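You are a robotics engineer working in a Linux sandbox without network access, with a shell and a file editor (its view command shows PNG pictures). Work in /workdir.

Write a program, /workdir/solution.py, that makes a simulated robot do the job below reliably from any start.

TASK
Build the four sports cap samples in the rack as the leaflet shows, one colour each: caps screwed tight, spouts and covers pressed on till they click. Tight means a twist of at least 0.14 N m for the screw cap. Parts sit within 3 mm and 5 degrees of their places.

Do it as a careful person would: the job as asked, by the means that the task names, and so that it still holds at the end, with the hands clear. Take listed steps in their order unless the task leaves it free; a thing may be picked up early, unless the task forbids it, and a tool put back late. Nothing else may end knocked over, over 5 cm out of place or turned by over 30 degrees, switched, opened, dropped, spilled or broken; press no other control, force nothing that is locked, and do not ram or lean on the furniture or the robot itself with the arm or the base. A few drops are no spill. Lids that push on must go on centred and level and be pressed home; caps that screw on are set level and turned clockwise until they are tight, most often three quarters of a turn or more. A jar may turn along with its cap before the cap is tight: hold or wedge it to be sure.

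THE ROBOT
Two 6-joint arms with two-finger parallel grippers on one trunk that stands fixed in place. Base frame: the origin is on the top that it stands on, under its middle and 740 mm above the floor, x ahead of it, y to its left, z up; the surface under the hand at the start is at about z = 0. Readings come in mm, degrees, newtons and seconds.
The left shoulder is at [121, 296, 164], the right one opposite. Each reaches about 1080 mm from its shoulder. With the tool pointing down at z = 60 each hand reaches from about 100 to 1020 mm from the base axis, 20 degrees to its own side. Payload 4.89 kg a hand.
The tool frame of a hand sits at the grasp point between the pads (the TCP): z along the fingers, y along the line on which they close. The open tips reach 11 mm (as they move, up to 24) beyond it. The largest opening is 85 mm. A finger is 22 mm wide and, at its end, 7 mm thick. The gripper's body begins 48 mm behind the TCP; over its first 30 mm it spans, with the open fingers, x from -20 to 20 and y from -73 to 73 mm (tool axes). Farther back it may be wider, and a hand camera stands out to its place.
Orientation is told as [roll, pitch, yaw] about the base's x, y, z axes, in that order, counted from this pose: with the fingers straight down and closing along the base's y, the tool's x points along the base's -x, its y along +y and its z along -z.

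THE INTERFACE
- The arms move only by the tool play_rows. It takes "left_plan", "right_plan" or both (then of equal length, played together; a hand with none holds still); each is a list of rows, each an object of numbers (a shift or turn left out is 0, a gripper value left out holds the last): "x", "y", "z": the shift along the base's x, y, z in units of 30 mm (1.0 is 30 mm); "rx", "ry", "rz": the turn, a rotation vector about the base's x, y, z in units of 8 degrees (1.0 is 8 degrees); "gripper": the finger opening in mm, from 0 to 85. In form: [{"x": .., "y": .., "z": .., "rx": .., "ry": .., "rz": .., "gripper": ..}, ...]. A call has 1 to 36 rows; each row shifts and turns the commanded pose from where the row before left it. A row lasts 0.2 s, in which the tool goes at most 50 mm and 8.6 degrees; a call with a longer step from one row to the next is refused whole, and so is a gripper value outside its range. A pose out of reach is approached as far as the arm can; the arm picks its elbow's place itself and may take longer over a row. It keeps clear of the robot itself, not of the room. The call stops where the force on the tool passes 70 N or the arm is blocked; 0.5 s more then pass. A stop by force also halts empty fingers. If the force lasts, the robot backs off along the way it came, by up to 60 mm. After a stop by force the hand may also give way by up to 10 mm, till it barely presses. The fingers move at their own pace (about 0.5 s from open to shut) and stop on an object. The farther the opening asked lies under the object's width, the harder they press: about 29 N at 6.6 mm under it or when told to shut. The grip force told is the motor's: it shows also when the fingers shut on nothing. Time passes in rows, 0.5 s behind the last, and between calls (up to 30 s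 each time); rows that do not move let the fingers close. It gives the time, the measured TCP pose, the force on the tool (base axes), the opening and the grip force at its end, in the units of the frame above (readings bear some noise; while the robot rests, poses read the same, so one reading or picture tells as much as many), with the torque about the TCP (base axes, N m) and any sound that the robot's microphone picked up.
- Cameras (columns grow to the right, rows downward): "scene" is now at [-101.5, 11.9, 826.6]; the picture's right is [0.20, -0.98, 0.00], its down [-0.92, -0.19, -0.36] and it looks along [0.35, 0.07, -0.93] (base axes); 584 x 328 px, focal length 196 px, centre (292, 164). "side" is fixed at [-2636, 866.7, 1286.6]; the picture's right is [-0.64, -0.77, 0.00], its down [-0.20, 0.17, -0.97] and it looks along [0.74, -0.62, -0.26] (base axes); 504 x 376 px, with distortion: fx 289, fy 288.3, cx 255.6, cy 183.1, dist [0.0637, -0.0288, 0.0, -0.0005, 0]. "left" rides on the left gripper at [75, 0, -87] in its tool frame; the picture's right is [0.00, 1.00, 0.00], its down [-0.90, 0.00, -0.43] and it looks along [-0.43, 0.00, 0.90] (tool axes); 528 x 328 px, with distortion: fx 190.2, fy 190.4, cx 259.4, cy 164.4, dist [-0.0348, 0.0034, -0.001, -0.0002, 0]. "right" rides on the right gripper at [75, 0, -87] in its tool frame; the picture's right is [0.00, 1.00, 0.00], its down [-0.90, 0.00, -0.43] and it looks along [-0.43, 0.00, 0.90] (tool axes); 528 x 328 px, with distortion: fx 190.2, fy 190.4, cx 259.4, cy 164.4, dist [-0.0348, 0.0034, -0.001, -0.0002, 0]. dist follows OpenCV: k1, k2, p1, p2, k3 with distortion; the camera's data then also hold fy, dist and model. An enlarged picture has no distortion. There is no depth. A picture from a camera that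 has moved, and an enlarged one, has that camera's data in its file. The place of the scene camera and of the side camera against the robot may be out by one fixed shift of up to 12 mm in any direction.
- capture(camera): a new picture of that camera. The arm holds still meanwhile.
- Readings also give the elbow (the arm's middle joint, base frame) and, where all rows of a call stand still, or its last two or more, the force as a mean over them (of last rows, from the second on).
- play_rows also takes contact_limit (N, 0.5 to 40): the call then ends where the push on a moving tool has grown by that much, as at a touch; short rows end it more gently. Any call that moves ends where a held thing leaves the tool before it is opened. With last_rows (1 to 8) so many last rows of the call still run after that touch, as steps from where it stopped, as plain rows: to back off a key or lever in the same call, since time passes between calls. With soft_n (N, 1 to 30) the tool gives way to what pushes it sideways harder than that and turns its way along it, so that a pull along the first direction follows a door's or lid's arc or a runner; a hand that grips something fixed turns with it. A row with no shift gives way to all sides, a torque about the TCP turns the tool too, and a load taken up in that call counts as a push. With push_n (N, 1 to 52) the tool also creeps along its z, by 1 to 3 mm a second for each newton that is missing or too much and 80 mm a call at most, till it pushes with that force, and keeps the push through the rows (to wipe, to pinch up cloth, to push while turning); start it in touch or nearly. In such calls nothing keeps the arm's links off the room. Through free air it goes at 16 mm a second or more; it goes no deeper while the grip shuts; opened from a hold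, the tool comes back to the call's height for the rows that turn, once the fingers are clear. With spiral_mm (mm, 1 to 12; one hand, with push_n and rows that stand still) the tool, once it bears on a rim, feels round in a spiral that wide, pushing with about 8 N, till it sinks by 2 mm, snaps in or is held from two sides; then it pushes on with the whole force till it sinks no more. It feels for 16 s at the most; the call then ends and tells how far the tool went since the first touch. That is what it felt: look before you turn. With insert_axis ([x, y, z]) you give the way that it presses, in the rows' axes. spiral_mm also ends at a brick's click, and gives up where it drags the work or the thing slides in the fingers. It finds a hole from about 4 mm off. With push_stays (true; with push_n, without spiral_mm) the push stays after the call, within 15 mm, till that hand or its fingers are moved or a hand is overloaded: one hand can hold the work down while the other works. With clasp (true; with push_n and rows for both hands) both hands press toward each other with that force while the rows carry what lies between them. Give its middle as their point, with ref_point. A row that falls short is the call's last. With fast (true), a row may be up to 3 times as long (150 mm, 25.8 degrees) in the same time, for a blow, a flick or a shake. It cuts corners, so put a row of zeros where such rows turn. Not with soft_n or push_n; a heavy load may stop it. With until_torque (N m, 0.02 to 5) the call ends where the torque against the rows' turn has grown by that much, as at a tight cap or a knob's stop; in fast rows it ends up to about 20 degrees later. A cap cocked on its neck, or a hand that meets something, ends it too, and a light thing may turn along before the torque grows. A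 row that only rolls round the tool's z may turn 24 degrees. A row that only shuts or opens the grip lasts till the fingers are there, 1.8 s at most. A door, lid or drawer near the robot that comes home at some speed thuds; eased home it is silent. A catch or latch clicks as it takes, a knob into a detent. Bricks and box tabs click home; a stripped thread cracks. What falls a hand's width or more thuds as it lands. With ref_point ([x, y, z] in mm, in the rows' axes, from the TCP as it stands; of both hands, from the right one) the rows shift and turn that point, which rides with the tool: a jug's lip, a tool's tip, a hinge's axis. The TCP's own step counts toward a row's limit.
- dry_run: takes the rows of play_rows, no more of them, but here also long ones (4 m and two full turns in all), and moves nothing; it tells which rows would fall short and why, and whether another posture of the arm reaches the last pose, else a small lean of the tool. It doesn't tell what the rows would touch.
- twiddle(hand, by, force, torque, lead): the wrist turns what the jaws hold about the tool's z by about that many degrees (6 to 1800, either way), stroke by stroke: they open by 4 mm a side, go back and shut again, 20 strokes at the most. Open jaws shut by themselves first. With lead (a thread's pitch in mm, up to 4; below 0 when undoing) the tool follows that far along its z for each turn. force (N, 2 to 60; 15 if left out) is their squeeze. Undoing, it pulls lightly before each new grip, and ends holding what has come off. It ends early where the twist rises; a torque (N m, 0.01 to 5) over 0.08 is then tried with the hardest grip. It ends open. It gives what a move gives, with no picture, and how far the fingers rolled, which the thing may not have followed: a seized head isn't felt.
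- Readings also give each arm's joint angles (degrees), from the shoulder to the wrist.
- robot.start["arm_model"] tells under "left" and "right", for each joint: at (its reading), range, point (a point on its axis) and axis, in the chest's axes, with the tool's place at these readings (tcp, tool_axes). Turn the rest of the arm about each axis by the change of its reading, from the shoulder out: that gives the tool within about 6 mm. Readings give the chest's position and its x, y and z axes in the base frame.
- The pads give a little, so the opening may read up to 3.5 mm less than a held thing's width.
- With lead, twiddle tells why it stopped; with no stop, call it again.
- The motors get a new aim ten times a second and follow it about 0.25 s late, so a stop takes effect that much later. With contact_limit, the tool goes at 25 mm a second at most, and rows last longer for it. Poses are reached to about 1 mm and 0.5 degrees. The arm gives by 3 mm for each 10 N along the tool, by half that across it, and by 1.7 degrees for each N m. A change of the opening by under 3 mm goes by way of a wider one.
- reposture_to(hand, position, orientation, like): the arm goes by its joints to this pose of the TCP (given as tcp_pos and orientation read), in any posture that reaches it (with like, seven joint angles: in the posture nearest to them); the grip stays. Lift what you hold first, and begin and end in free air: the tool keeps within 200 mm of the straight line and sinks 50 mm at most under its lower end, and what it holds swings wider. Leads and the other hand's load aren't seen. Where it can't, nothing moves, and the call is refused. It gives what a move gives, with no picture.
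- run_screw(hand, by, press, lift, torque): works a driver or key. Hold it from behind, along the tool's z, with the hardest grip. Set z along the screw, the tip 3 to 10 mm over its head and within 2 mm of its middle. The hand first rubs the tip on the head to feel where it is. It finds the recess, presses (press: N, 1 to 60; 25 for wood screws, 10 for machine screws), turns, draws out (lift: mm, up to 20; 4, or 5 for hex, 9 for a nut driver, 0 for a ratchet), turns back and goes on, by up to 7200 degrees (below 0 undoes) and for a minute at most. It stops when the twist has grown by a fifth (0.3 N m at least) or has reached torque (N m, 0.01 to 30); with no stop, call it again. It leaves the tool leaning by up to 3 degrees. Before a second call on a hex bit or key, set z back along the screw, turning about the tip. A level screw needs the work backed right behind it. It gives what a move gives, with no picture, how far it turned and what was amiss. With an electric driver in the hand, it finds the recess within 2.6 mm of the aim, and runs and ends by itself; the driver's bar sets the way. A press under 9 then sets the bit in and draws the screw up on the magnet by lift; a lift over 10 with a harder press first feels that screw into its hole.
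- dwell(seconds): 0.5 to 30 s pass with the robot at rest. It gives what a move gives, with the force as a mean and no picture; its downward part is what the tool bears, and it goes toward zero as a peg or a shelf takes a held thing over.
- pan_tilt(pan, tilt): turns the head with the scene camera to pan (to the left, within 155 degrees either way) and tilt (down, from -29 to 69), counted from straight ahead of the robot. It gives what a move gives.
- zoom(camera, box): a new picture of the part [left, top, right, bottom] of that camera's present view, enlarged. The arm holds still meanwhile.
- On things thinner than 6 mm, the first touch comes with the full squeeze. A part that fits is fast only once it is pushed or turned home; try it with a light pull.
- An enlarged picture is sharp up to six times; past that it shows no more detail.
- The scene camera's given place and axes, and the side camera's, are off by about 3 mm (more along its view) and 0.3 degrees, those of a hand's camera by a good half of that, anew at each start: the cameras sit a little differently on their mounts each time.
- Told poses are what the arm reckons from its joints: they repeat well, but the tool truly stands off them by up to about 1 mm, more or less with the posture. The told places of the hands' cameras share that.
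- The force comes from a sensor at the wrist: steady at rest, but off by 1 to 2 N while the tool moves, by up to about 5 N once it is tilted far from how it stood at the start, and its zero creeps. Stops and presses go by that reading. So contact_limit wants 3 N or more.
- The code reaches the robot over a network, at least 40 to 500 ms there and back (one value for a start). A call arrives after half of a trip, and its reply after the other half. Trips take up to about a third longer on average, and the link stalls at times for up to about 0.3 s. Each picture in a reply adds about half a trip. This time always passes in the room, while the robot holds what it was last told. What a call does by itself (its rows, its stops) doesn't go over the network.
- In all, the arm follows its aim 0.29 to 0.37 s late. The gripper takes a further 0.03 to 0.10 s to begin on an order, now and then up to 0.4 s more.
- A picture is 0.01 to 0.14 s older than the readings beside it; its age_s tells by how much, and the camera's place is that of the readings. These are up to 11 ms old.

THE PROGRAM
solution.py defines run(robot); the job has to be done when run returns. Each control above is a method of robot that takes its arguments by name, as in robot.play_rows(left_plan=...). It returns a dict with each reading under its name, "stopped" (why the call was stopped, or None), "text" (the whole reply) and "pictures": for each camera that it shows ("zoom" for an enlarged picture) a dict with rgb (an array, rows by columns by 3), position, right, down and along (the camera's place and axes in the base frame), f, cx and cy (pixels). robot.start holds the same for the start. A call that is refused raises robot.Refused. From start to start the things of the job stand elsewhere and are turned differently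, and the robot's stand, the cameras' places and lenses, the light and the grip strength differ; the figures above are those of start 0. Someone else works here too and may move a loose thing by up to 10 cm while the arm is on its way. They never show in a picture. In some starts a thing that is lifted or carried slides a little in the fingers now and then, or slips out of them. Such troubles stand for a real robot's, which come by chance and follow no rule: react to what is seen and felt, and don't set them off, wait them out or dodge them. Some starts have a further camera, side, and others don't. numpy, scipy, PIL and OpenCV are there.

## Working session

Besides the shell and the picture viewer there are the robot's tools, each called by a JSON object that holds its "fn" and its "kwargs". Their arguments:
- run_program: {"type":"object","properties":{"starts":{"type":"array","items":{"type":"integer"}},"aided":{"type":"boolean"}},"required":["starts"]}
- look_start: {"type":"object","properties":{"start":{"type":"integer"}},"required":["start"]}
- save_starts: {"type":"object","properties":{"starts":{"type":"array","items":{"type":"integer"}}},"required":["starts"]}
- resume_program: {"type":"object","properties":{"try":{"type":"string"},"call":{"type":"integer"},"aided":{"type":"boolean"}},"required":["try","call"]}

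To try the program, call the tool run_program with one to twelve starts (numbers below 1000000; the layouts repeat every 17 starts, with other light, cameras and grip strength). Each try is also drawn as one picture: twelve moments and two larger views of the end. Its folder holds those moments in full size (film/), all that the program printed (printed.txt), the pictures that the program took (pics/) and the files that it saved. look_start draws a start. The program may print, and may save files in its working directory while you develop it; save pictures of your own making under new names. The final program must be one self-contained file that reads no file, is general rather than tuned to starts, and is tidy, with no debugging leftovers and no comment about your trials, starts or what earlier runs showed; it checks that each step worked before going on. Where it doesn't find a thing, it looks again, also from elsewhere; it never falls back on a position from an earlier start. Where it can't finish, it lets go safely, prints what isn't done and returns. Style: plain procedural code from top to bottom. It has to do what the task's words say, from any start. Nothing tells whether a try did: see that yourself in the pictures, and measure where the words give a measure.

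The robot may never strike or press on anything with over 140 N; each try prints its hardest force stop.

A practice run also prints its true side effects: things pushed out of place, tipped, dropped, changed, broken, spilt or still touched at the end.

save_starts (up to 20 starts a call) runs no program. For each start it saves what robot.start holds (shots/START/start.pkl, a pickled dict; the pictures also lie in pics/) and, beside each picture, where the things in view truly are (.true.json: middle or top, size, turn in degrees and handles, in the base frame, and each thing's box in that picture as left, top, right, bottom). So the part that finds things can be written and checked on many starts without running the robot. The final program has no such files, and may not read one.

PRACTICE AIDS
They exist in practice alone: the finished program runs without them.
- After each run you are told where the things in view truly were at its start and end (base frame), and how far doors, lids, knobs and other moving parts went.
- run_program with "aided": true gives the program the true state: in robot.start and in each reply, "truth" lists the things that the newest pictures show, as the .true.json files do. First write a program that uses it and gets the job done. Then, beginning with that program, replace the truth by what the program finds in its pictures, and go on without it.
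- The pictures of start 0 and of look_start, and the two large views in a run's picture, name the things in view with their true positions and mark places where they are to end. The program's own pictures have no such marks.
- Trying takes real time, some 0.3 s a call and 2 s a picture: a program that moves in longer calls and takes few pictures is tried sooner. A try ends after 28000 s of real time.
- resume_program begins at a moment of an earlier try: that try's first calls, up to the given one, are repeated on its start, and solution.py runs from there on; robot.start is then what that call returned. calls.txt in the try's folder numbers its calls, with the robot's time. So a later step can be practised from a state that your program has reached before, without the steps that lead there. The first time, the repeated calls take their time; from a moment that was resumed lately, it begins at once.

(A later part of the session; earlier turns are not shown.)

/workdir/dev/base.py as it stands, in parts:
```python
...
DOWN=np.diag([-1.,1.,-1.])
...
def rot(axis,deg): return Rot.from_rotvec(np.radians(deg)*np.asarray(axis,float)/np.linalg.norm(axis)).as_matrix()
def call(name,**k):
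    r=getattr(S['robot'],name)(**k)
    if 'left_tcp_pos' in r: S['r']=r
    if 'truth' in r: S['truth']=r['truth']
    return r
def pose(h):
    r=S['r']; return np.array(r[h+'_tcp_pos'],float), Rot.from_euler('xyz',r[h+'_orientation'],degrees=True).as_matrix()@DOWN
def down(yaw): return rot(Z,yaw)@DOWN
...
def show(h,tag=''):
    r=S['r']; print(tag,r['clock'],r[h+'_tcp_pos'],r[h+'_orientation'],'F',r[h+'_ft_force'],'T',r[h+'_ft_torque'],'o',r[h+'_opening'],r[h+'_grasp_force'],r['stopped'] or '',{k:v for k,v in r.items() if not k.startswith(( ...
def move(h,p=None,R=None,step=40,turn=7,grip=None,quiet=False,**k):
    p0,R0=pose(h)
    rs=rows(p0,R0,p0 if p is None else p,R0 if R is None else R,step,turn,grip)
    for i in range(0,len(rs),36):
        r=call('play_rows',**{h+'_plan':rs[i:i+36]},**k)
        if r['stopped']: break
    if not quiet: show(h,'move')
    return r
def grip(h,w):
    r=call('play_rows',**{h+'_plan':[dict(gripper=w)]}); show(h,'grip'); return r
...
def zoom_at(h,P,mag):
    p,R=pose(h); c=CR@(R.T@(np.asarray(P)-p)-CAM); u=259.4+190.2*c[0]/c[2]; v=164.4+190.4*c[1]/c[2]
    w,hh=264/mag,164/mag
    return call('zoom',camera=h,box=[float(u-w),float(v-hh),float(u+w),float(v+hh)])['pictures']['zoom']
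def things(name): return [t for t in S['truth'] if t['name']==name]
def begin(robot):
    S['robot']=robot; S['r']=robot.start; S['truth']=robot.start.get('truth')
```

View /workdir/pics/a.png

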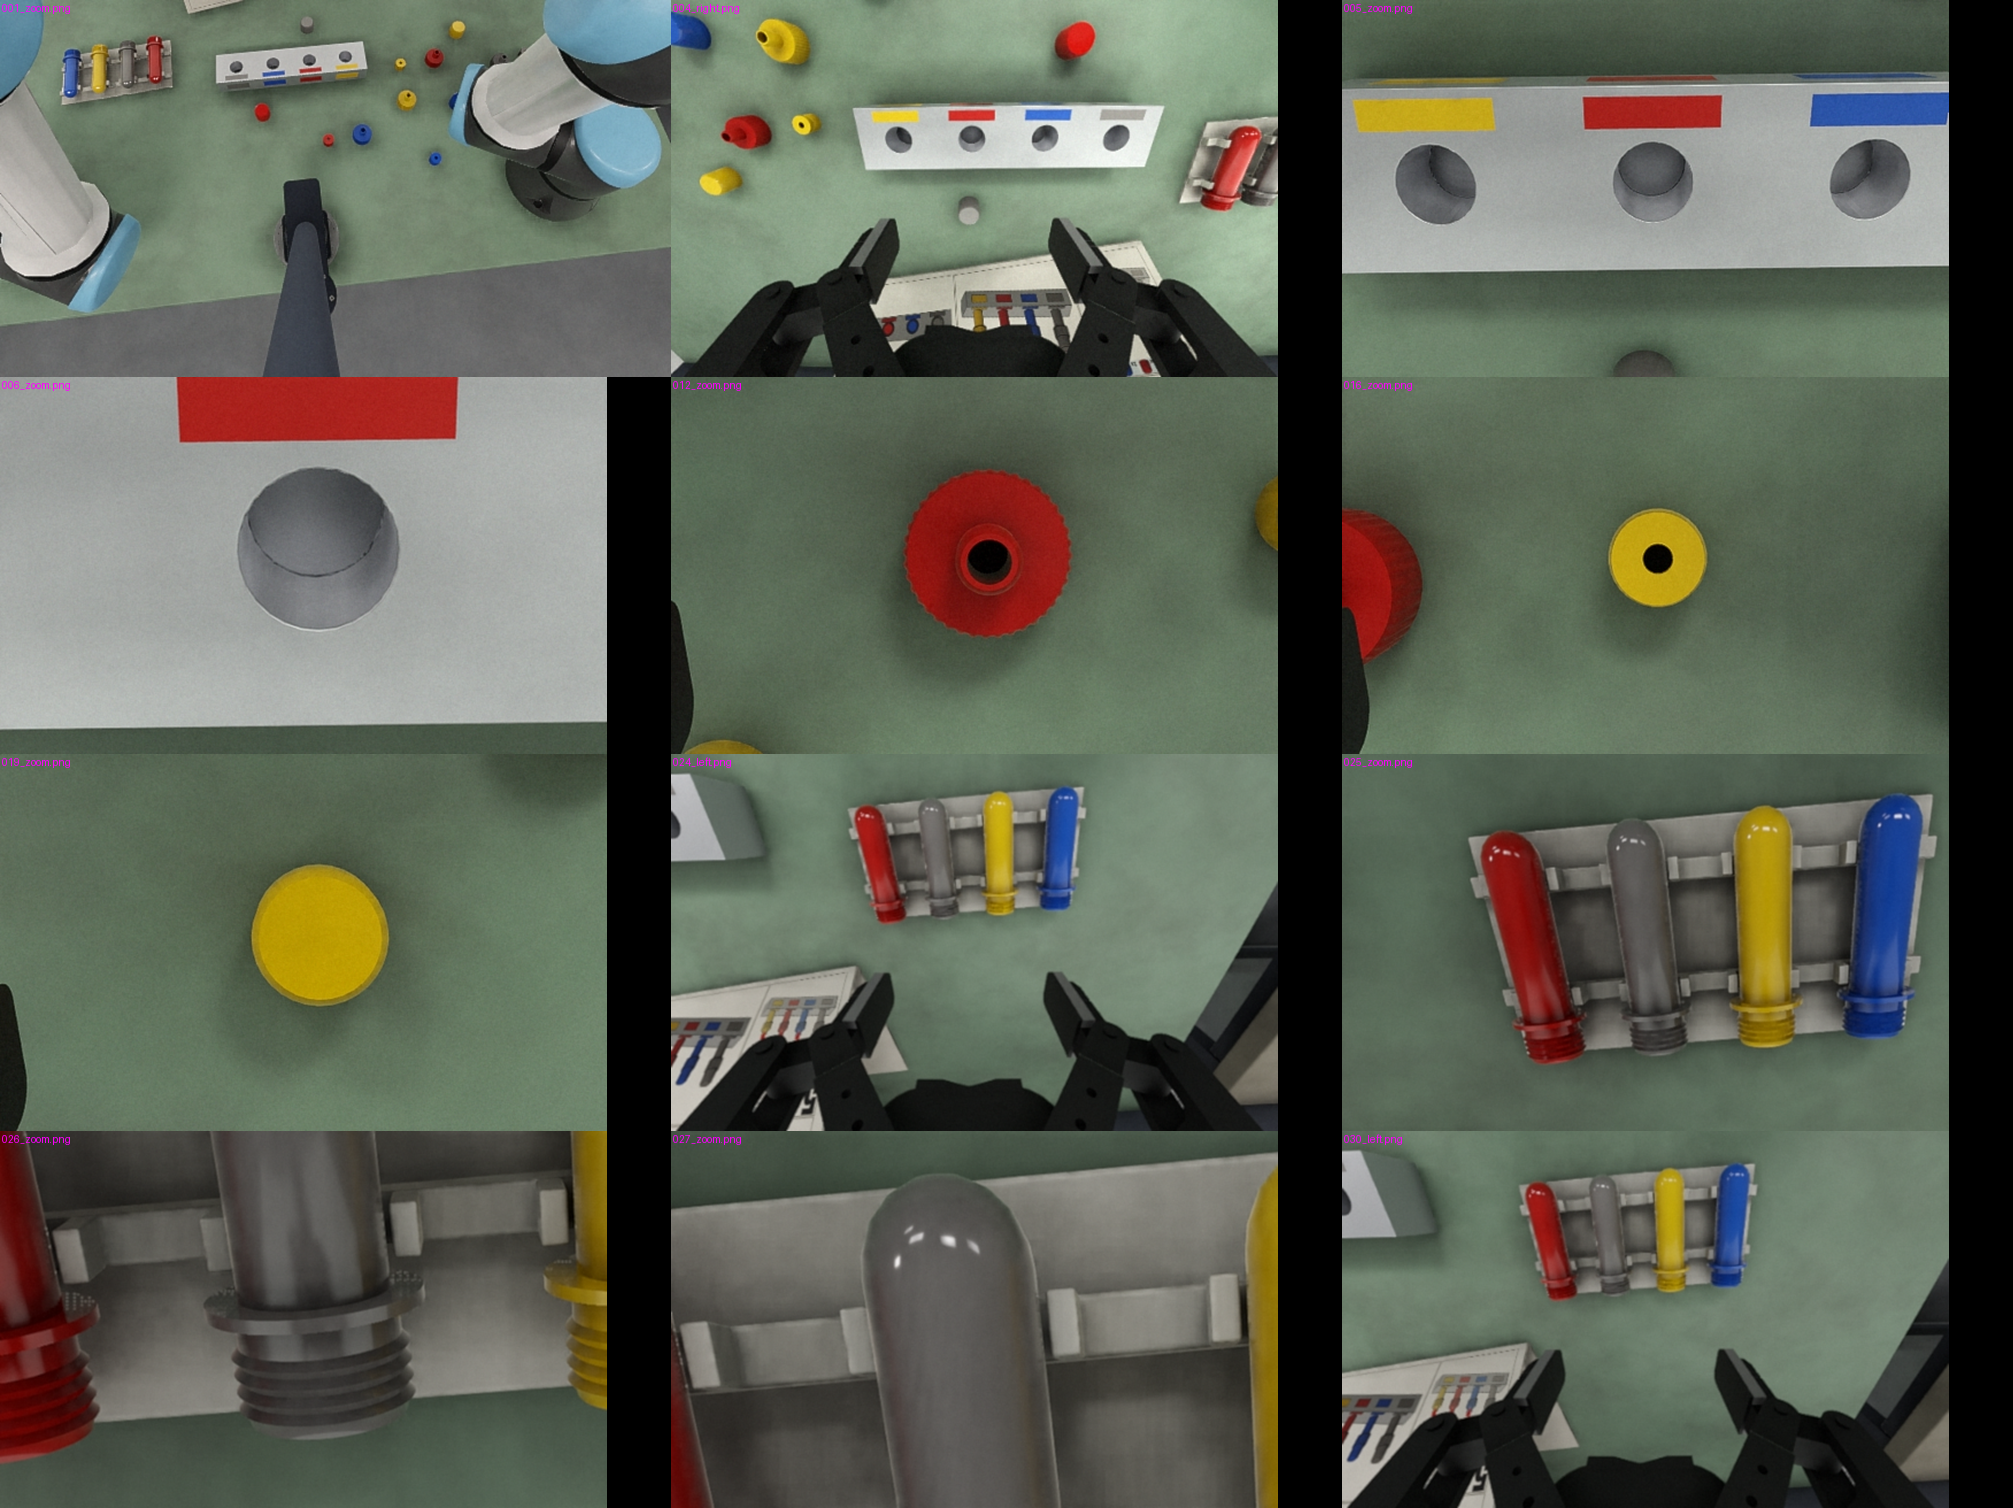

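```bash
cd /workdir; cat > dev/e2.py <<'E'
def run(robot):
    begin(robot)
    h='right'
    move(h,[350,-300,250],down(0))
    for i in range(3):
        call('dwell',seconds=0.5); show(h,'dwell')
    for i in range(3):
        call('play_rows',right_plan=[{}]); show(h,'zero')
    for d in (0.2,0.2,0.2,0.2,-0.2,-0.2,-0.2,-0.2,1,1,-1,-1):
        call('play_rows',right_plan=[dict(x=d/30)]); show(h,'x%s'%d)
    for d in (0.2,0.2,0.2,-0.2,-0.2,-0.2):
        call('play_rows',right_plan=[dict(ry=d/8)]); show(h,'ry%s'%d)
    call('play_rows',right_plan=[dict(x=1),{},{},{},{}]); show(h,'long')
    call('dwell',seconds=2); show(h,'dwell')
    # side views
    R=rot([0,1,0],-45)@down(0)
    move(h,[300,-300,200],R)
    move(h,[320,-300,60],R)
    call('capture',camera=h)
    zoom_at(h,[350,-326,12],4)
    zoom_at(h,[295,-269,17],3)
    zoom_at(h,[392,-36,12],6)
    move(h,[320,-300,200],R)
    R=rot([0,1,0],45)@down(0)
    move(h,[320,-300,200],down(0))
    move(h,[330,-230,200],R)
    move(h,[380,-230,90],R)
    call('capture',camera=h)
    zoom_at(h,[288,-202,9],6)
    zoom_at(h,[295,-269,17],5)
    zoom_at(h,[204,-292,12],6)
    R=rot([0,1,0],75)@down(0)
    move(h,[330,-230,150],R)
    call('capture',camera=h)
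    zoom_at(h,[0,0,100],2)
    zoom_at(h,[162,-112,17],6)
    zoom_at(h,[106,-230,9],6)
    zoom_at(h,[60,-420,100],1.3)
E
cat dev/base.py dev/e2.py > solution.py
```

```text
(no output)
```

{"fn": "run_program", "kwargs": {"starts": [4], "aided": true}}

```text
start 4: the program crashed; ended at 32 s after 32 calls; force stops 0; side effects: none; picture: runs/004_start4/film.png
truly, at the start (base frame, mm): sample rack middle [300.0, 0.0, 21.0], turned -90.0 degrees; preform middle [334.0, 301.0, 24.0], turned -86.0 degrees; preform middle [326.0, 402.0, 24.0], turned -86.0 degrees; preform middle [338.0, 251.0, 24.0], turned -86.0 degrees; preform middle [330.0, 352.0, 24.0], turned -86.0 degrees; screw cap middle [273.0, -390.0, 17.0], turned 83.0 degrees; spout middle [287.0, -441.0, 9.0], turned 75.0 degrees; dust cover middle [392.0, -36.0, 12.0], turned 179.0 degrees; screw cap middle [162.0, -112.0, 17.0], turned 166.0 degrees; spout middle [106.0, -230.0, 9.0], turned -82.0 degrees; screw cap middle [295.0, -269.0, 17.0], turned -122.0 degrees; dust cover middle [220.0, 59.0, 12.0], turned 144.0 degrees; screw cap middle [217.0, -201.0, 17.0], turned 47.0 degrees; spout middle [288.0, -202.0, 9.0], turned 6.0 degrees; dust cover middle [350.0, -326.0, 12.0], turned 66.0 degrees; leaflet middle [580.0, 8.0, 133.0], turned -80.0 degrees
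truly, at the end (base frame, mm): sample rack middle [300.0, 0.0, 21.0], turned -90.0 degrees; preform middle [334.0, 301.0, 24.0], turned -86.0 degrees; preform middle [326.0, 402.0, 24.0], turned -86.0 degrees; preform middle [338.0, 251.0, 24.0], turned -86.0 degrees; preform middle [330.0, 352.0, 24.0], turned -86.0 degrees; screw cap middle [273.0, -390.0, 17.0], turned 83.0 degrees; spout middle [287.0, -441.0, 9.0], turned 75.0 degrees; dust cover middle [392.0, -36.0, 12.0], turned 179.0 degrees; screw cap middle [162.0, -112.0, 17.0], turned 166.0 degrees; spout middle [106.0, -230.0, 9.0], turned -82.0 degrees; dust cover middle [204.0, -292.0, 12.0], turned 116.0 degrees; screw cap middle [295.0, -269.0, 17.0], turned -122.0 degrees; dust cover middle [220.0, 59.0, 12.0], turned 144.0 degrees; screw cap middle [217.0, -201.0, 17.0], turned 47.0 degrees; spout middle [288.0, -202.0, 9.0], turned 6.0 degrees; dust cover middle [350.0, -326.0, 12.0], turned 66.0 degrees
 [-0.4, -0.1, -0.1] T [0.01, -0.07, 0.01] o 85.1 0.1  
x-1 17.8 [350.4, -300.3, 249.9] [0.0, 0.1, 0.2] F [-0.5, -0.5, 0.0] T [0.08, -0.07, 0.01] o 85.1 0.0  
x-1 18.7 [349.3, -300.5, 250.0] [0.0, 0.1, 0.2] F [0.3, -0.5, 0.1] T [0.07, 0.03, 0.01] o 85.1 0.1  
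ry0.2 19.6 [349.3, -300.5, 250.0] [0.0, 0.1, 0.2] F [0.6, -0.5, 0.1] T [0.07, 0.07, 0.01] o 85.1 0.0  
ry0.2 20.5 [349.3, -300.5, 250.0] [0.0, 0.1, 0.2] F [0.6, -0.5, 0.3] T [0.08, 0.07, 0.0] o 85.1 0.0  
ry0.2 21.4 [349.4, -300.5, 249.9] [0.0, 0.6, 0.2] F [0.0, -0.7, 0.1] T [0.1, -0.02, 0.01] o 85.1 0.1  
ry-0.2 22.3 [349.4, -300.5, 249.9] [0.0, 0.6, 0.2] F [0.0, -0.7, 0.0] T [0.11, -0.01, 0.0] o 85.1 0.1  
ry-0.2 23.2 [349.3, -300.2, 250.9] [0.0, 0.0, 0.2] F [0.3, -0.1, -0.3] T [0.04, 0.03, -0.01] o 85.1 0.0  
ry-0.2 24.1 [349.3, -300.1, 250.9] [0.0, 0.1, 0.2] F [0.4, -0.3, -0.2] T [0.05, 0.05, 0.0] o 85.1 0.2  
long 25.8 [379.6, -300.1, 249.9] [0.0, 0.1, 0.2] F [0.2, -0.2, 0.1] T [0.03, 0.01, 0.01] o 85.1 0.0  
dwell 28.4 [379.6, -300.1, 249.9] [0.0, 0.1, 0.2] F [0.4, -0.4, 0.4] T [0.05, 0.04, 0.0] o 85.1 0.1  
move 30.5 [307.1, -299.8, 205.1] [0.0, -41.0, 0.0] F [0.0, -1.7, 0.9] T [0.19, 0.05, 0.19] o 85.1 0.0  {'right hand out of reach, approached as far as the arm can': "row 7 (row 7: the arm would meet the robot's body; short by 8.0 mm and 4.0 degrees)"}
move 31.4 [307.2, -299.8, 205.2] [0.1, -40.9, -0.1] F [0.0, -1.8, 0.6] T [0.2, 0.02, 0.21] o 85.1 0.1  {'right hand out of reach, approached as far as the arm can': "row 1 (row 1: the arm would meet the robot's body; short by 36.0 mm and 1.0 degrees)"}
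Traceback (most recent call last):
  File "solution.py", line 61, in run
    zoom_at(h,[295,-269,17],3)
    ~~~~~~~^^^^^^^^^^^^^^^^^^^
  File "solution.py", line 37, in zoom_at
    return call('zoom',camera=h,box=[float(u-w),float(v-hh),float(u+w),float(v+hh)])['pictures']['zoom']
           ~~~~^^^^^^^^^^^^^^^^^^^^^^^^^^^^^^^^^^^^^^^^^^^^^^^^^^^^^^^^^^^^^^^^^^^^^
  File "solution.py", line 8, in call
    r=getattr(S['robot'],name)(**k)
Refused: -50.176558443178074 is not a number from 0 to 328
```

```bash
cd /workdir; head -18 runs/004_start4/printed.txt
```

```text
move 2.1 [349.1, -300.0, 250.0] [-0.2, 0.0, 0.2] F [0.1, -0.6, 0.0] T [0.1, 0.01, 0.0] o 85.1 0.1  
dwell 3.1 [349.5, -300.3, 250.2] [0.0, 0.1, 0.2] F [0.2, -0.7, 0.1] T [0.1, 0.02, 0.0] o 85.1 0.1  
dwell 4.2 [349.5, -300.3, 250.2] [0.0, 0.1, 0.2] F [0.3, -0.7, 0.0] T [0.1, 0.04, -0.01] o 85.1 0.0  
dwell 5.3 [349.5, -300.3, 250.2] [0.0, 0.1, 0.2] F [0.2, -0.5, -0.2] T [0.07, 0.02, -0.01] o 85.1 0.1  
zero 6.2 [349.5, -300.3, 250.2] [0.0, 0.1, 0.2] F [0.3, -0.7, -0.2] T [0.1, 0.04, 0.0] o 85.1 0.3  
zero 7.1 [349.5, -300.3, 250.2] [0.0, 0.1, 0.2] F [0.3, -0.4, 0.0] T [0.06, 0.03, -0.01] o 85.1 0.2  
zero 8.0 [349.5, -300.3, 250.2] [0.0, 0.1, 0.2] F [0.2, -0.5, -0.2] T [0.07, 0.02, -0.01] o 85.1 0.1  
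x0.2 8.9 [349.5, -300.3, 250.2] [0.0, 0.1, 0.2] F [0.3, -0.1, -0.1] T [0.02, 0.05, 0.0] o 85.1 0.0  
x0.2 9.8 [349.5, -300.3, 250.2] [0.0, 0.1, 0.2] F [0.1, -0.2, -0.2] T [0.03, 0.01, 0.0] o 85.1 0.0  
x0.2 10.7 [350.4, -300.3, 249.9] [0.0, 0.1, 0.2] F [0.1, -0.3, -0.3] T [0.04, 0.01, 0.0] o 85.1 0.0  
x0.2 11.6 [350.4, -300.3, 249.9] [0.0, 0.1, 0.2] F [0.1, 0.1, -0.4] T [-0.02, 0.0, -0.01] o 85.1 0.1  
x-0.2 12.5 [350.4, -300.3, 249.9] [0.0, 0.1, 0.2] F [0.1, 0.0, -0.2] T [-0.01, 0.01, 0.0] o 85.1 0.1  
x-0.2 13.4 [350.4, -300.3, 249.9] [0.0, 0.1, 0.2] F [0.3, -0.1, -0.3] T [0.01, 0.03, 0.0] o 85.1 0.1  
x-0.2 14.3 [349.3, -300.2, 250.1] [0.0, 0.0, 0.2] F [0.3, 0.1, -0.1] T [-0.03, 0.04, 0.0] o 85.1 0.0  
x-0.2 15.2 [349.4, -300.2, 250.1] [0.0, 0.1, 0.2] F [0.2, 0.1, 0.2] T [-0.02, 0.02, 0.0] o 85.1 0.0  
x1 16.1 [350.3, -300.3, 250.1] [0.0, 0.1, 0.2] F [0.0, 0.1, -0.2] T [-0.04, 0.0, 0.01] o 85.1 0.0  
x1 16.9 [351.6, -300.5, 250.1] [0.0, 0.1, 0.2] F [-0.4, -0.1, -0.1] T [0.01, -0.07, 0.01] o 85.1 0.1  
x-1 17.8 [350.4, -300.3, 249.9] [0.0, 0.1, 0.2] F [-0.5, -0.5, 0.0] T [0.08, -0.07, 0.01] o 85.1 0.0  
```

```bash
cd /workdir; cat > dev/pic.py <<'E'
import json, numpy as np, cv2
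def load(path):
    d=json.load(open(path[:-4]+'.json')); d={k:(np.array(v) if isinstance(v,list) else v) for k,v in d.items()}
    d['rgb']=cv2.imread(path)[:,:,::-1].copy(); return d
def ortho(pic,c,ex,ey,w,h,res):
    u,v=np.meshgrid((np.arange(int(w/res))+.5)*res-w/2,(np.arange(int(h/res))+.5)*res-h/2)
    P=np.asarray(c,float)+u[...,None]*np.asarray(ex,float)+v[...,None]*np.asarray(ey,float)-pic['position']
    x=P@pic['right']/(P@pic['along']); y=P@pic['down']/(P@pic['along'])
    if 'dist' in pic:
        k=pic['dist']; r2=x*x+y*y; s=1+k[0]*r2+k[1]*r2*r2
        x,y=x*s+2*k[2]*x*y+k[3]*(r2+2*x*x),y*s+k[2]*(r2+2*y*y)+2*k[3]*x*y
    im=cv2.remap(pic['rgb'],(pic['cx']+pic['f']*x-.5).astype('f'),(pic['cy']+pic.get('fy',pic['f'])*y-.5).astype('f'),cv2.INTER_CUBIC)
    return im
def grid(im,res,step=10):
    im=im.copy(); h,w=im.shape[:2]
    for k in range(-40,41):
        x=int(round(w/2+k*step/res)); y=int(round(h/2+k*step/res))
        if 0<=x<w: im[::6,x]=(255,0,255); cv2.putText(im,str(k*step),(x+1,10),0,.35,(255,255,255))
        if 0<=y<h: im[y,::6]=(255,0,255); cv2.putText(im,str(k*step),(1,y-1),0,.35,(255,255,255))
    return im
def save(im,name='/workdir/pics/a.png'): cv2.imwrite(name,im[:,:,::-1])
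E
python3 -c "
import sys;sys.path.insert(0,'dev')
from pic import *
a=grid(ortho(load('runs/003_start4/pics/005_zoom.png'),[300,0,42],[0,1,0],[1,0,0],240,70,.15),.15)
a=a[:, :1600]
t=np.radians(4)
b=grid(ortho(load('runs/003_start4/pics/025_zoom.png'),[332,326.5,24],[-np.sin(t),np.cos(t),0],[np.cos(t),np.sin(t),0],240,120,.15),.15)
save(np.vstack([a,b]))
"
cat > dev/e2.py <<'E'
def run(robot):
    begin(robot)
    h='right'
    move(h,[350,-300,250],down(0))
    R=rot([0,1,0],65)@down(0)
    move(h,[400,-280,200],R)
    move(h,[400,-280,70],R)
    call('capture',camera=h)
    zoom_at(h,[288,-202,9],6)
    zoom_at(h,[295,-269,17],6)
    zoom_at(h,[204,-292,12],6)
    zoom_at(h,[350,-326,12],4)
    zoom_at(h,[0,0,100],3)
    move(h,[400,-280,200],R)
    R=rot(Z,-90)@rot([0,1,0],65)@down(0)
    move(h,[400,-280,250],R)
    move(h,[200,-280,250],R)
    call('capture',camera=h)
E
sed -i 's/box=\[float(u-w),float(v-hh),float(u+w),float(v+hh)\]/box=[float(np.clip(u,w,528-w)-w),float(np.clip(v,hh,328-hh)-hh),float(np.clip(u,w,528-w)+w),float(np.clip(v,hh,328-hh)+hh)]/' dev/base.py
cat dev/base.py dev/e2.py > solution.py
```

```text
(no output)
```

View /workdir/pics/a.png

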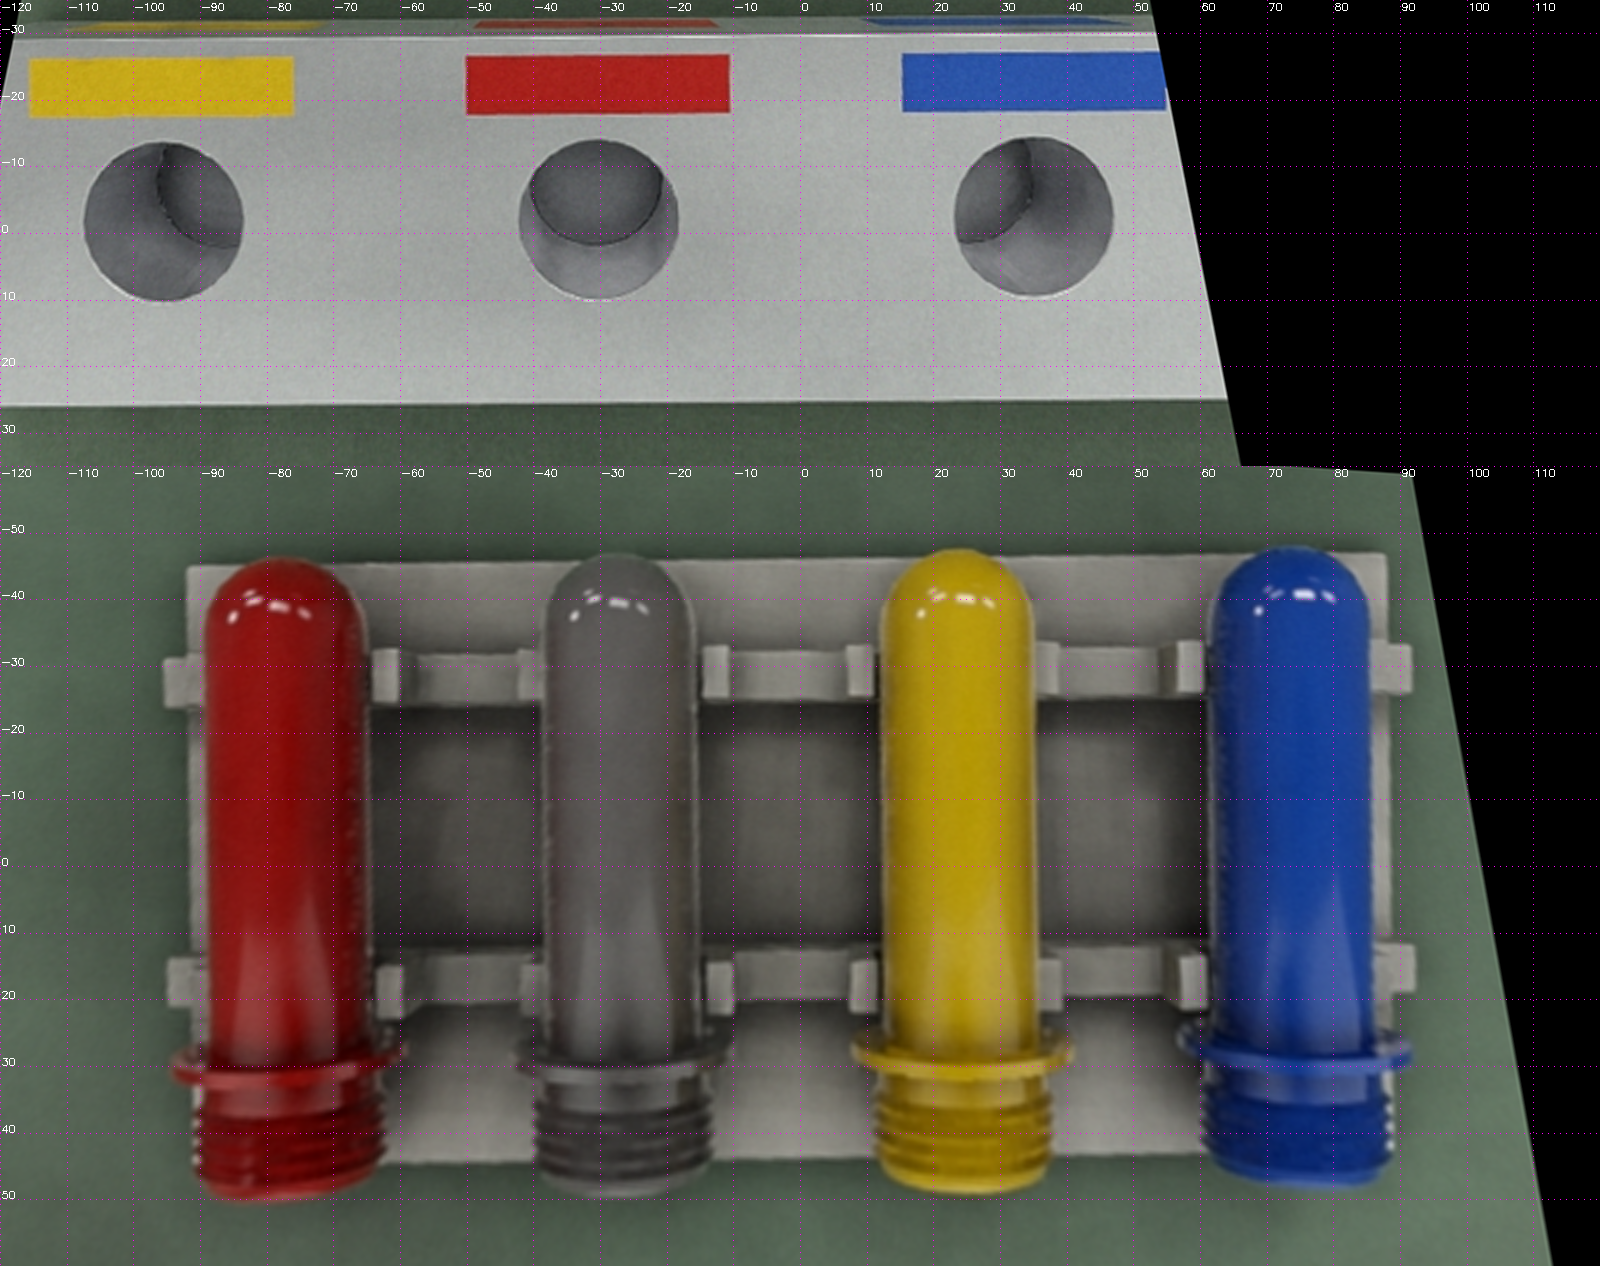

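{"fn": "run_program", "kwargs": {"starts": [4], "aided": true}}

```text
start 4: the program ran to its end; ended at 14 s after 13 calls; force stops 0; side effects: none; picture: runs/005_start4/film.png
truly, at the start (base frame, mm): sample rack middle [300.0, 0.0, 21.0], turned -90.0 degrees; preform middle [334.0, 301.0, 24.0], turned -86.0 degrees; preform middle [326.0, 402.0, 24.0], turned -86.0 degrees; preform middle [338.0, 251.0, 24.0], turned -86.0 degrees; preform middle [330.0, 352.0, 24.0], turned -86.0 degrees; screw cap middle [273.0, -390.0, 17.0], turned 83.0 degrees; spout middle [287.0, -441.0, 9.0], turned 75.0 degrees; dust cover middle [392.0, -36.0, 12.0], turned 179.0 degrees; screw cap middle [162.0, -112.0, 17.0], turned 166.0 degrees; spout middle [106.0, -230.0, 9.0], turned -82.0 degrees; screw cap middle [295.0, -269.0, 17.0], turned -122.0 degrees; dust cover middle [220.0, 59.0, 12.0], turned 144.0 degrees; screw cap middle [217.0, -201.0, 17.0], turned 47.0 degrees; spout middle [288.0, -202.0, 9.0], turned 6.0 degrees; dust cover middle [350.0, -326.0, 12.0], turned 66.0 degrees; leaflet middle [580.0, 8.0, 133.0], turned -80.0 degrees
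truly, at the end (base frame, mm): sample rack middle [300.0, 0.0, 21.0], turned -90.0 degrees; preform middle [334.0, 301.0, 24.0], turned -86.0 degrees; preform middle [326.0, 402.0, 24.0], turned -86.0 degrees; preform middle [338.0, 251.0, 24.0], turned -86.0 degrees; preform middle [330.0, 352.0, 24.0], turned -86.0 degrees; dust cover middle [392.0, -36.0, 12.0], turned 179.0 degrees; screw cap middle [162.0, -112.0, 17.0], turned 166.0 degrees; spout middle [106.0, -230.0, 9.0], turned -82.0 degrees; dust cover middle [204.0, -292.0, 12.0], turned 116.0 degrees; screw cap middle [295.0, -269.0, 17.0], turned -122.0 degrees; spout middle [157.0, -52.0, 9.0], turned 97.0 degrees; dust cover middle [220.0, 59.0, 12.0], turned 144.0 degrees; screw cap middle [217.0, -201.0, 17.0], turned 47.0 degrees; spout middle [288.0, -202.0, 9.0], turned 6.0 degrees; dust cover middle [350.0, -326.0, 12.0], turned 66.0 degrees; leaflet middle [580.0, 8.0, 133.0], turned -80.0 degrees
move 2.1 [349.1, -300.0, 250.0] [-0.2, 0.0, 0.2] F [0.1, -0.6, 0.0] T [0.1, 0.01, 0.0] o 85.1 0.1  
move 4.8 [400.7, -280.3, 200.6] [-0.5, 64.7, -0.8] F [-0.5, 1.5, -1.0] T [-0.05, 0.09, 0.13] o 85.1 0.0  
move 6.2 [399.4, -279.3, 69.4] [0.4, 65.5, 0.4] F [-0.5, 1.3, -0.6] T [-0.03, 0.03, 0.11] o 85.1 0.2  
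move 8.7 [400.6, -280.3, 200.6] [0.4, 64.6, 0.4] F [-0.6, 1.0, -0.6] T [-0.01, 0.04, 0.06] o 85.1 0.2  
move 12.0 [400.9, -280.7, 249.6] [-1.0, 65.2, -91.1] F [0.5, 0.6, 0.3] T [-0.03, 0.04, 0.08] o 85.1 0.0  
move 13.5 [292.1, -280.1, 249.7] [-0.2, 65.2, -90.4] F [0.7, 0.4, 0.3] T [-0.01, 0.04, 0.1] o 85.1 0.1  {'right hand out of reach, approached as far as the arm can': "row 4 (row 4: the arm would meet the robot's body; short by 25.0 mm and 0.0 degrees)"}
```

```bash
cd /workdir; ls runs/005_start4/pics/*.png; python3 -c "
import sys,glob;sys.path.insert(0,'dev')
from pic import *
fs=sorted(glob.glob('runs/005_start4/pics/*zoom.png'))
out=[]
for f,c in zip(fs,([288,-202,20],[295,-269,20],[204,-292,20])):
    p=load(f); d=np.array(c)-p['position']; print(np.degrees(np.arctan2(-d[2],np.hypot(*d[:2]))),np.linalg.norm(d)); d[2]=0; d/=np.linalg.norm(d)
    out.append(grid(ortho(p,c,[d[1],-d[0],0],[0,0,-1],50,60,.1),.1,5))
top=np.hstack(out)
b=[cv2.resize(load(f)['rgb'],(750,466)) for f in (fs[4],sorted(glob.glob('runs/005_start4/pics/*right.png'))[1])]
save(np.vstack([top,np.hstack([x[::-1,::-1] for x in b])]))
"
```

```text
runs/005_start4/pics/000_left.png
runs/005_start4/pics/000_right.png
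runs/005_start4/pics/000_scene.png
runs/005_start4/pics/005_right.png
runs/005_start4/pics/006_zoom.png
runs/005_start4/pics/007_zoom.png
runs/005_start4/pics/008_zoom.png
runs/005_start4/pics/009_zoom.png
runs/005_start4/pics/010_zoom.png
runs/005_start4/pics/015_right.png
41.084563362496745 234.48953068314157
45.39583659892845 216.5806316363492
32.4252130918021 287.7666763195489
```

View /workdir/pics/a.png

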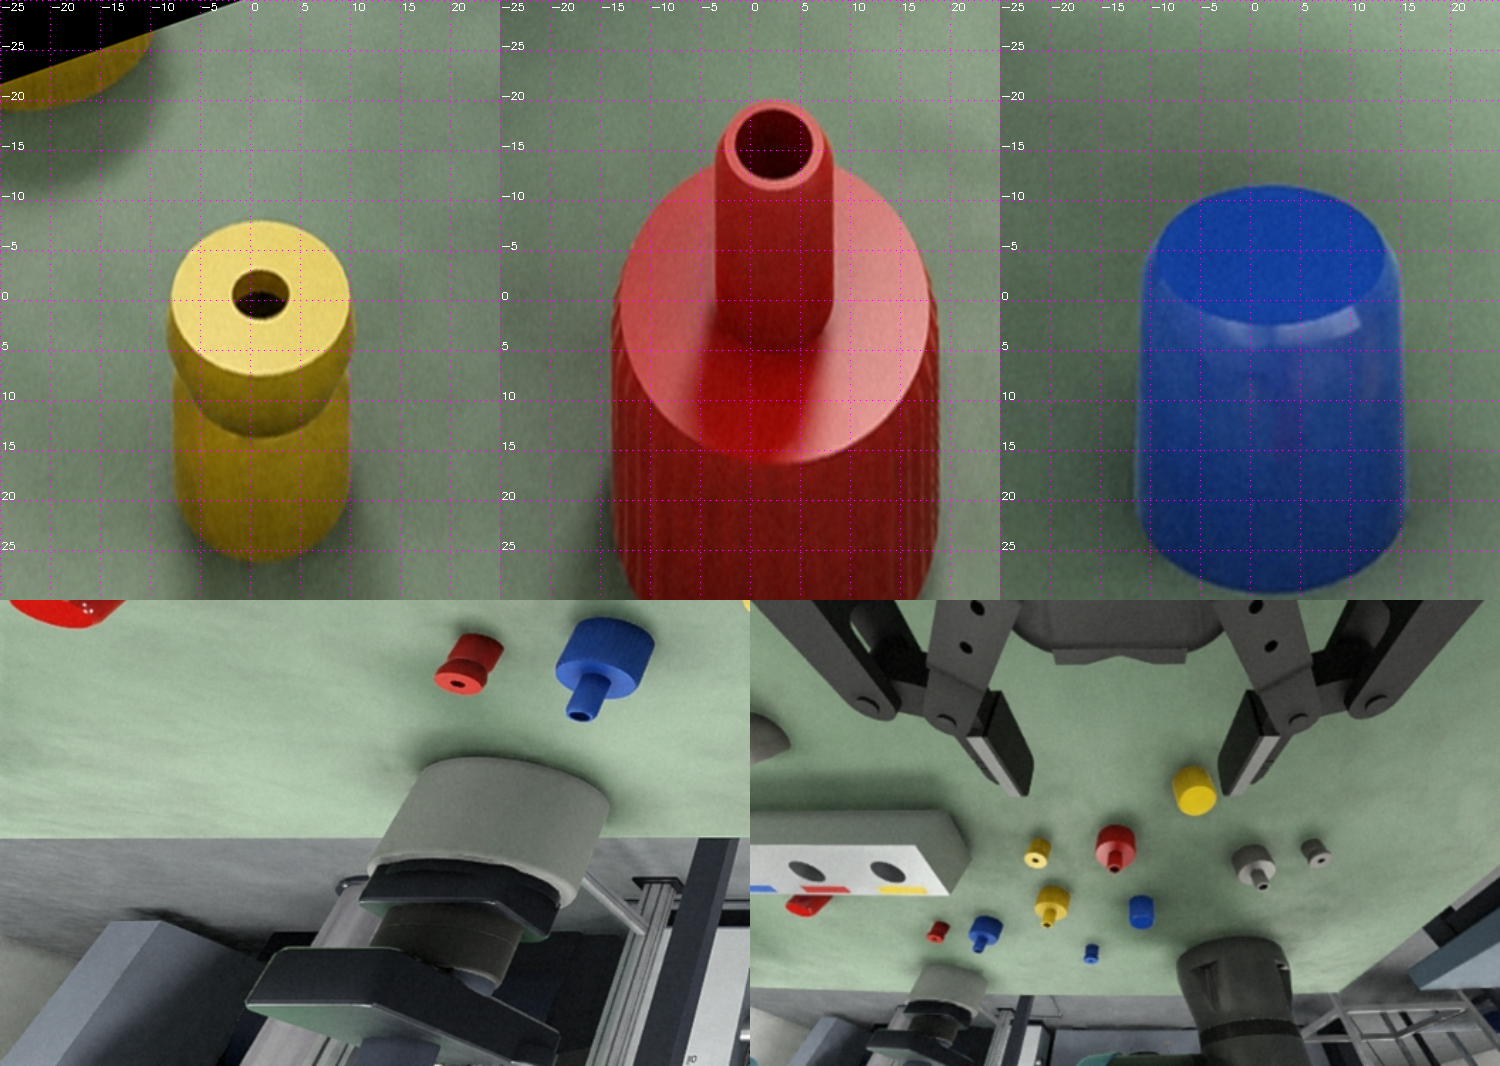

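```bash
cd /workdir; cat >> dev/base.py <<'E'
def tr(name,near,rad=60):
    for t in things(name):
        if np.hypot(t['centre'][0]-near[0],t['centre'][1]-near[1])<rad: print('   truth',name,t['centre'],t['yaw'],t['tilt'],t['foot_top_z'])
E
cat > dev/e3.py <<'E'
def run(robot):
    begin(robot)
    h='left'
    a=np.array([np.cos(np.radians(4)),np.sin(np.radians(4)),0])
    G=np.array([338,251,24.])-5*a
    R=rot(Z,4)@rot([0,1,0],40)@DOWN
    T=G-12*R[:,2]
    move(h,T+[0,0,150],R,grip=42)
    move(h,T+[0,0,40],R)
    call('capture',camera=h)
    move(h,T,R,contact_limit=8)
    grip(h,0)
    zoom_at(h,G,2)
    move(h,T+[0,0,120],R,step=20)
    zoom_at(h,G+[0,0,120],2); tr('preform',G)
    R2=rot(Z,-40)@rot([0,1,0],-50)@DOWN
    H=np.array([300.,-33,42])
    G2=H+[0,0,41.5+60]
    move(h,[420,200,220],down(0))
    move(h,G2-12*R2[:,2]+[0,0,40],R2)
    move(h,G2-12*R2[:,2]+[0,0,-50],R2)
    zoom_at(h,H+[0,0,30],1.5); tr('preform',H)
    for i in range(8):
        p,_=pose(h)
        r=call('play_rows',left_plan=[dict(z=-5/30)],contact_limit=8); show(h,'down')
        if r['stopped']: break
    zoom_at(h,H+[0,0,30],1.5); tr('preform',H)
    grip(h,45)
    zoom_at(h,H+[0,0,30],1.5); tr('preform',H)
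    p,R=pose(h)
    move(h,p-60*R[:,2],R)
    zoom_at(h,H+[0,0,30],2); tr('preform',H); tr('sample rack',H)
    move(h,[400,300,250],down(0))
E
cat dev/base.py dev/e3.py > solution.py
```

```text
(no output)
```

{"fn": "run_program", "kwargs": {"starts": [4], "aided": true}}

```text
start 4: the program ran to its end; ended at 29 s after 26 calls; force stops 0; side effects: none; picture: runs/006_start4/film.png
truly, at the start (base frame, mm): sample rack middle [300.0, 0.0, 21.0], turned -90.0 degrees; preform middle [334.0, 301.0, 24.0], turned -86.0 degrees; preform middle [326.0, 402.0, 24.0], turned -86.0 degrees; preform middle [338.0, 251.0, 24.0], turned -86.0 degrees; preform middle [330.0, 352.0, 24.0], turned -86.0 degrees; screw cap middle [273.0, -390.0, 17.0], turned 83.0 degrees; spout middle [287.0, -441.0, 9.0], turned 75.0 degrees; dust cover middle [392.0, -36.0, 12.0], turned 179.0 degrees; screw cap middle [162.0, -112.0, 17.0], turned 166.0 degrees; spout middle [106.0, -230.0, 9.0], turned -82.0 degrees; screw cap middle [295.0, -269.0, 17.0], turned -122.0 degrees; dust cover middle [220.0, 59.0, 12.0], turned 144.0 degrees; screw cap middle [217.0, -201.0, 17.0], turned 47.0 degrees; spout middle [288.0, -202.0, 9.0], turned 6.0 degrees; dust cover middle [350.0, -326.0, 12.0], turned 66.0 degrees; leaflet middle [580.0, 8.0, 133.0], turned -80.0 degrees
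truly, at the end (base frame, mm): sample rack middle [300.0, 0.0, 21.0], turned -90.0 degrees; preform middle [334.0, 301.0, 24.0], turned -86.0 degrees; preform middle [326.0, 402.0, 24.0], turned -86.0 degrees; preform middle [300.0, -33.0, 55.0], turned -121.0 degrees; preform middle [330.0, 352.0, 24.0], turned -86.0 degrees; screw cap middle [273.0, -390.0, 17.0], turned 83.0 degrees; spout middle [287.0, -441.0, 9.0], turned 75.0 degrees; dust cover middle [392.0, -36.0, 12.0], turned 179.0 degrees; screw cap middle [162.0, -112.0, 17.0], turned 166.0 degrees; spout middle [106.0, -230.0, 9.0], turned -82.0 degrees; screw cap middle [295.0, -269.0, 17.0], turned -122.0 degrees; spout middle [157.0, -52.0, 9.0], turned 97.0 degrees; dust cover middle [220.0, 59.0, 12.0], turned 144.0 degrees; screw cap middle [217.0, -201.0, 17.0], turned 47.0 degrees; spout middle [288.0, -202.0, 9.0], turned 6.0 degrees; dust cover middle [350.0, -326.0, 12.0], turned 66.0 degrees
T [0.13, -0.14, -0.11] o 42.1 0.1  
grip 7.3 [340.6, 251.5, 33.6] [0.0, 39.9, 4.3] F [-1.1, -1.7, 0.8] T [0.14, -0.14, -0.11] o 22.8 25.5  
move 9.3 [340.3, 251.5, 152.9] [0.0, 39.9, 4.3] F [-1.2, -2.0, -0.3] T [0.16, -0.11, -0.15] o 22.8 25.6  
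   truth preform [334.0, 301.0, 24.0] -86.0 90 [6.0, 41.0]
   truth preform [337.0, 251.0, 143.0] -86.0 90 [125.0, 160.0]
move 11.3 [419.7, 198.9, 220.7] [0.4, 0.1, 0.1] F [-1.1, -0.4, -0.7] T [0.04, -0.15, -0.04] o 22.8 25.7  
move 14.0 [292.9, -26.5, 191.3] [0.2, -50.0, -40.3] F [-0.1, 3.2, -1.2] T [-0.27, -0.2, -0.34] o 22.8 25.7  
move 15.3 [293.0, -26.8, 101.3] [0.1, -50.0, -40.3] F [0.0, 2.7, -1.0] T [-0.21, -0.2, -0.26] o 22.8 25.9  
   truth preform [300.0, -33.0, 99.0] -123.0 1 [52.0, 145.0]
down 16.3 [293.1, -26.8, 95.8] [0.1, -49.9, -40.3] F [0.2, 2.4, -0.6] T [-0.16, -0.13, -0.28] o 22.8 26.1  
down 17.2 [292.9, -26.9, 90.7] [0.1, -49.9, -40.3] F [0.1, 2.4, -0.7] T [-0.18, -0.15, -0.26] o 22.8 25.9  
down 18.1 [293.3, -27.0, 86.1] [0.1, -49.9, -40.3] F [-0.1, 2.7, -0.8] T [-0.2, -0.2, -0.28] o 22.8 25.8  
down 19.0 [293.2, -26.9, 81.3] [0.1, -49.9, -40.3] F [0.1, 2.7, -0.3] T [-0.19, -0.11, -0.28] o 22.8 25.8  
down 19.9 [293.2, -27.0, 76.3] [0.1, -49.9, -40.3] F [0.1, 3.1, -0.6] T [-0.23, -0.15, -0.31] o 22.8 26.1  
down 20.8 [293.3, -27.0, 71.1] [0.1, -49.9, -40.3] F [-0.1, 2.8, -0.1] T [-0.15, -0.14, -0.29] o 22.8 25.4  
down 21.6 [293.1, -26.6, 66.1] [0.1, -49.9, -40.2] F [0.2, 2.8, 0.7] T [-0.22, -0.14, -0.27] o 22.8 25.9  
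down 22.8 [292.9, -26.5, 66.1] [-0.1, -50.3, -40.1] F [-0.4, 2.4, 0.4] T [-0.16, -0.16, -0.23] o 22.8 25.7 stopped in row 1 (left hand): the force on the tool changed by as much as was asked; the commanded pose now lies on the row's line, as far along as the tool got {'stopped in row 1 (left hand)': "the force on the tool changed by as much as was asked; the commanded pose now lies on the row's line, as far along as the tool got"}
   truth preform [300.0, -33.0, 63.0] -123.0 0 [17.0, 110.0]
grip 24.0 [292.9, -26.5, 66.0] [0.0, -50.3, -40.1] F [-0.5, 2.3, -0.2] T [-0.15, -0.19, -0.2] o 44.9 0.1  
   truth preform [300.0, -33.0, 55.0] -121.0 0 [8.0, 101.0]
move 25.2 [258.2, 3.0, 104.3] [-0.1, -50.4, -40.1] F [0.3, 2.6, -0.5] T [-0.21, -0.17, -0.3] o 44.9 0.0  
   truth preform [300.0, -33.0, 55.0] -121.0 0 [8.0, 101.0]
   truth sample rack [300.0, 0.0, 21.0] -90.0 0 [0.0, 42.0]
move 28.9 [400.9, 299.7, 250.9] [0.0, 0.1, 0.2] F [-0.7, 0.2, 0.0] T [-0.04, -0.11, -0.02] o 44.9 0.1
```

```bash
cd /workdir; cat > dev/e4.py <<'E'
def run(robot):
    begin(robot)
    h='right'
    C=np.array([295,-269,0.]); H=np.array([300.,-33,0])
    move(h,C+[0,0,120],down(0),grip=60)
    move(h,C+[0,0,26],down(0),contact_limit=10)
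    grip(h,0)
    move(h,C+[0,0,170],down(0))
    zoom_at(h,C+[0,0,160],2.5); tr('screw cap',C,20)
    move(h,H+[0,0,170],down(60))
    move(h,H+[0,0,135],down(60))
    zoom_at(h,H+[0,0,105],2.5); tr('screw cap',H,20)
    move(h,H+[0,0,110],down(60),step=2,contact_limit=4)
    zoom_at(h,H+[0,0,105],2.5); tr('screw cap',H,20); tr('preform',H,20)
    for i in range(4):
        r=call('play_rows',right_plan=[dict(rz=-1)]*5,push_n=6,until_torque=0.2); show(h,'turn')
        zoom_at(h,H+[0,0,105],2.5); tr('screw cap',H,20); tr('preform',H,20)
    print(r['text'])
    for i in range(3):
        r=call('twiddle',hand=h,by=270,force=25,torque=0.2,lead=2.7); show(h,'twiddle')
        zoom_at(h,H+[0,0,105],2.5); tr('screw cap',H,20); tr('preform',H,20); tr('sample rack',H)
E
cat dev/base.py dev/e4.py > solution.py
```

```text
(no output)
```

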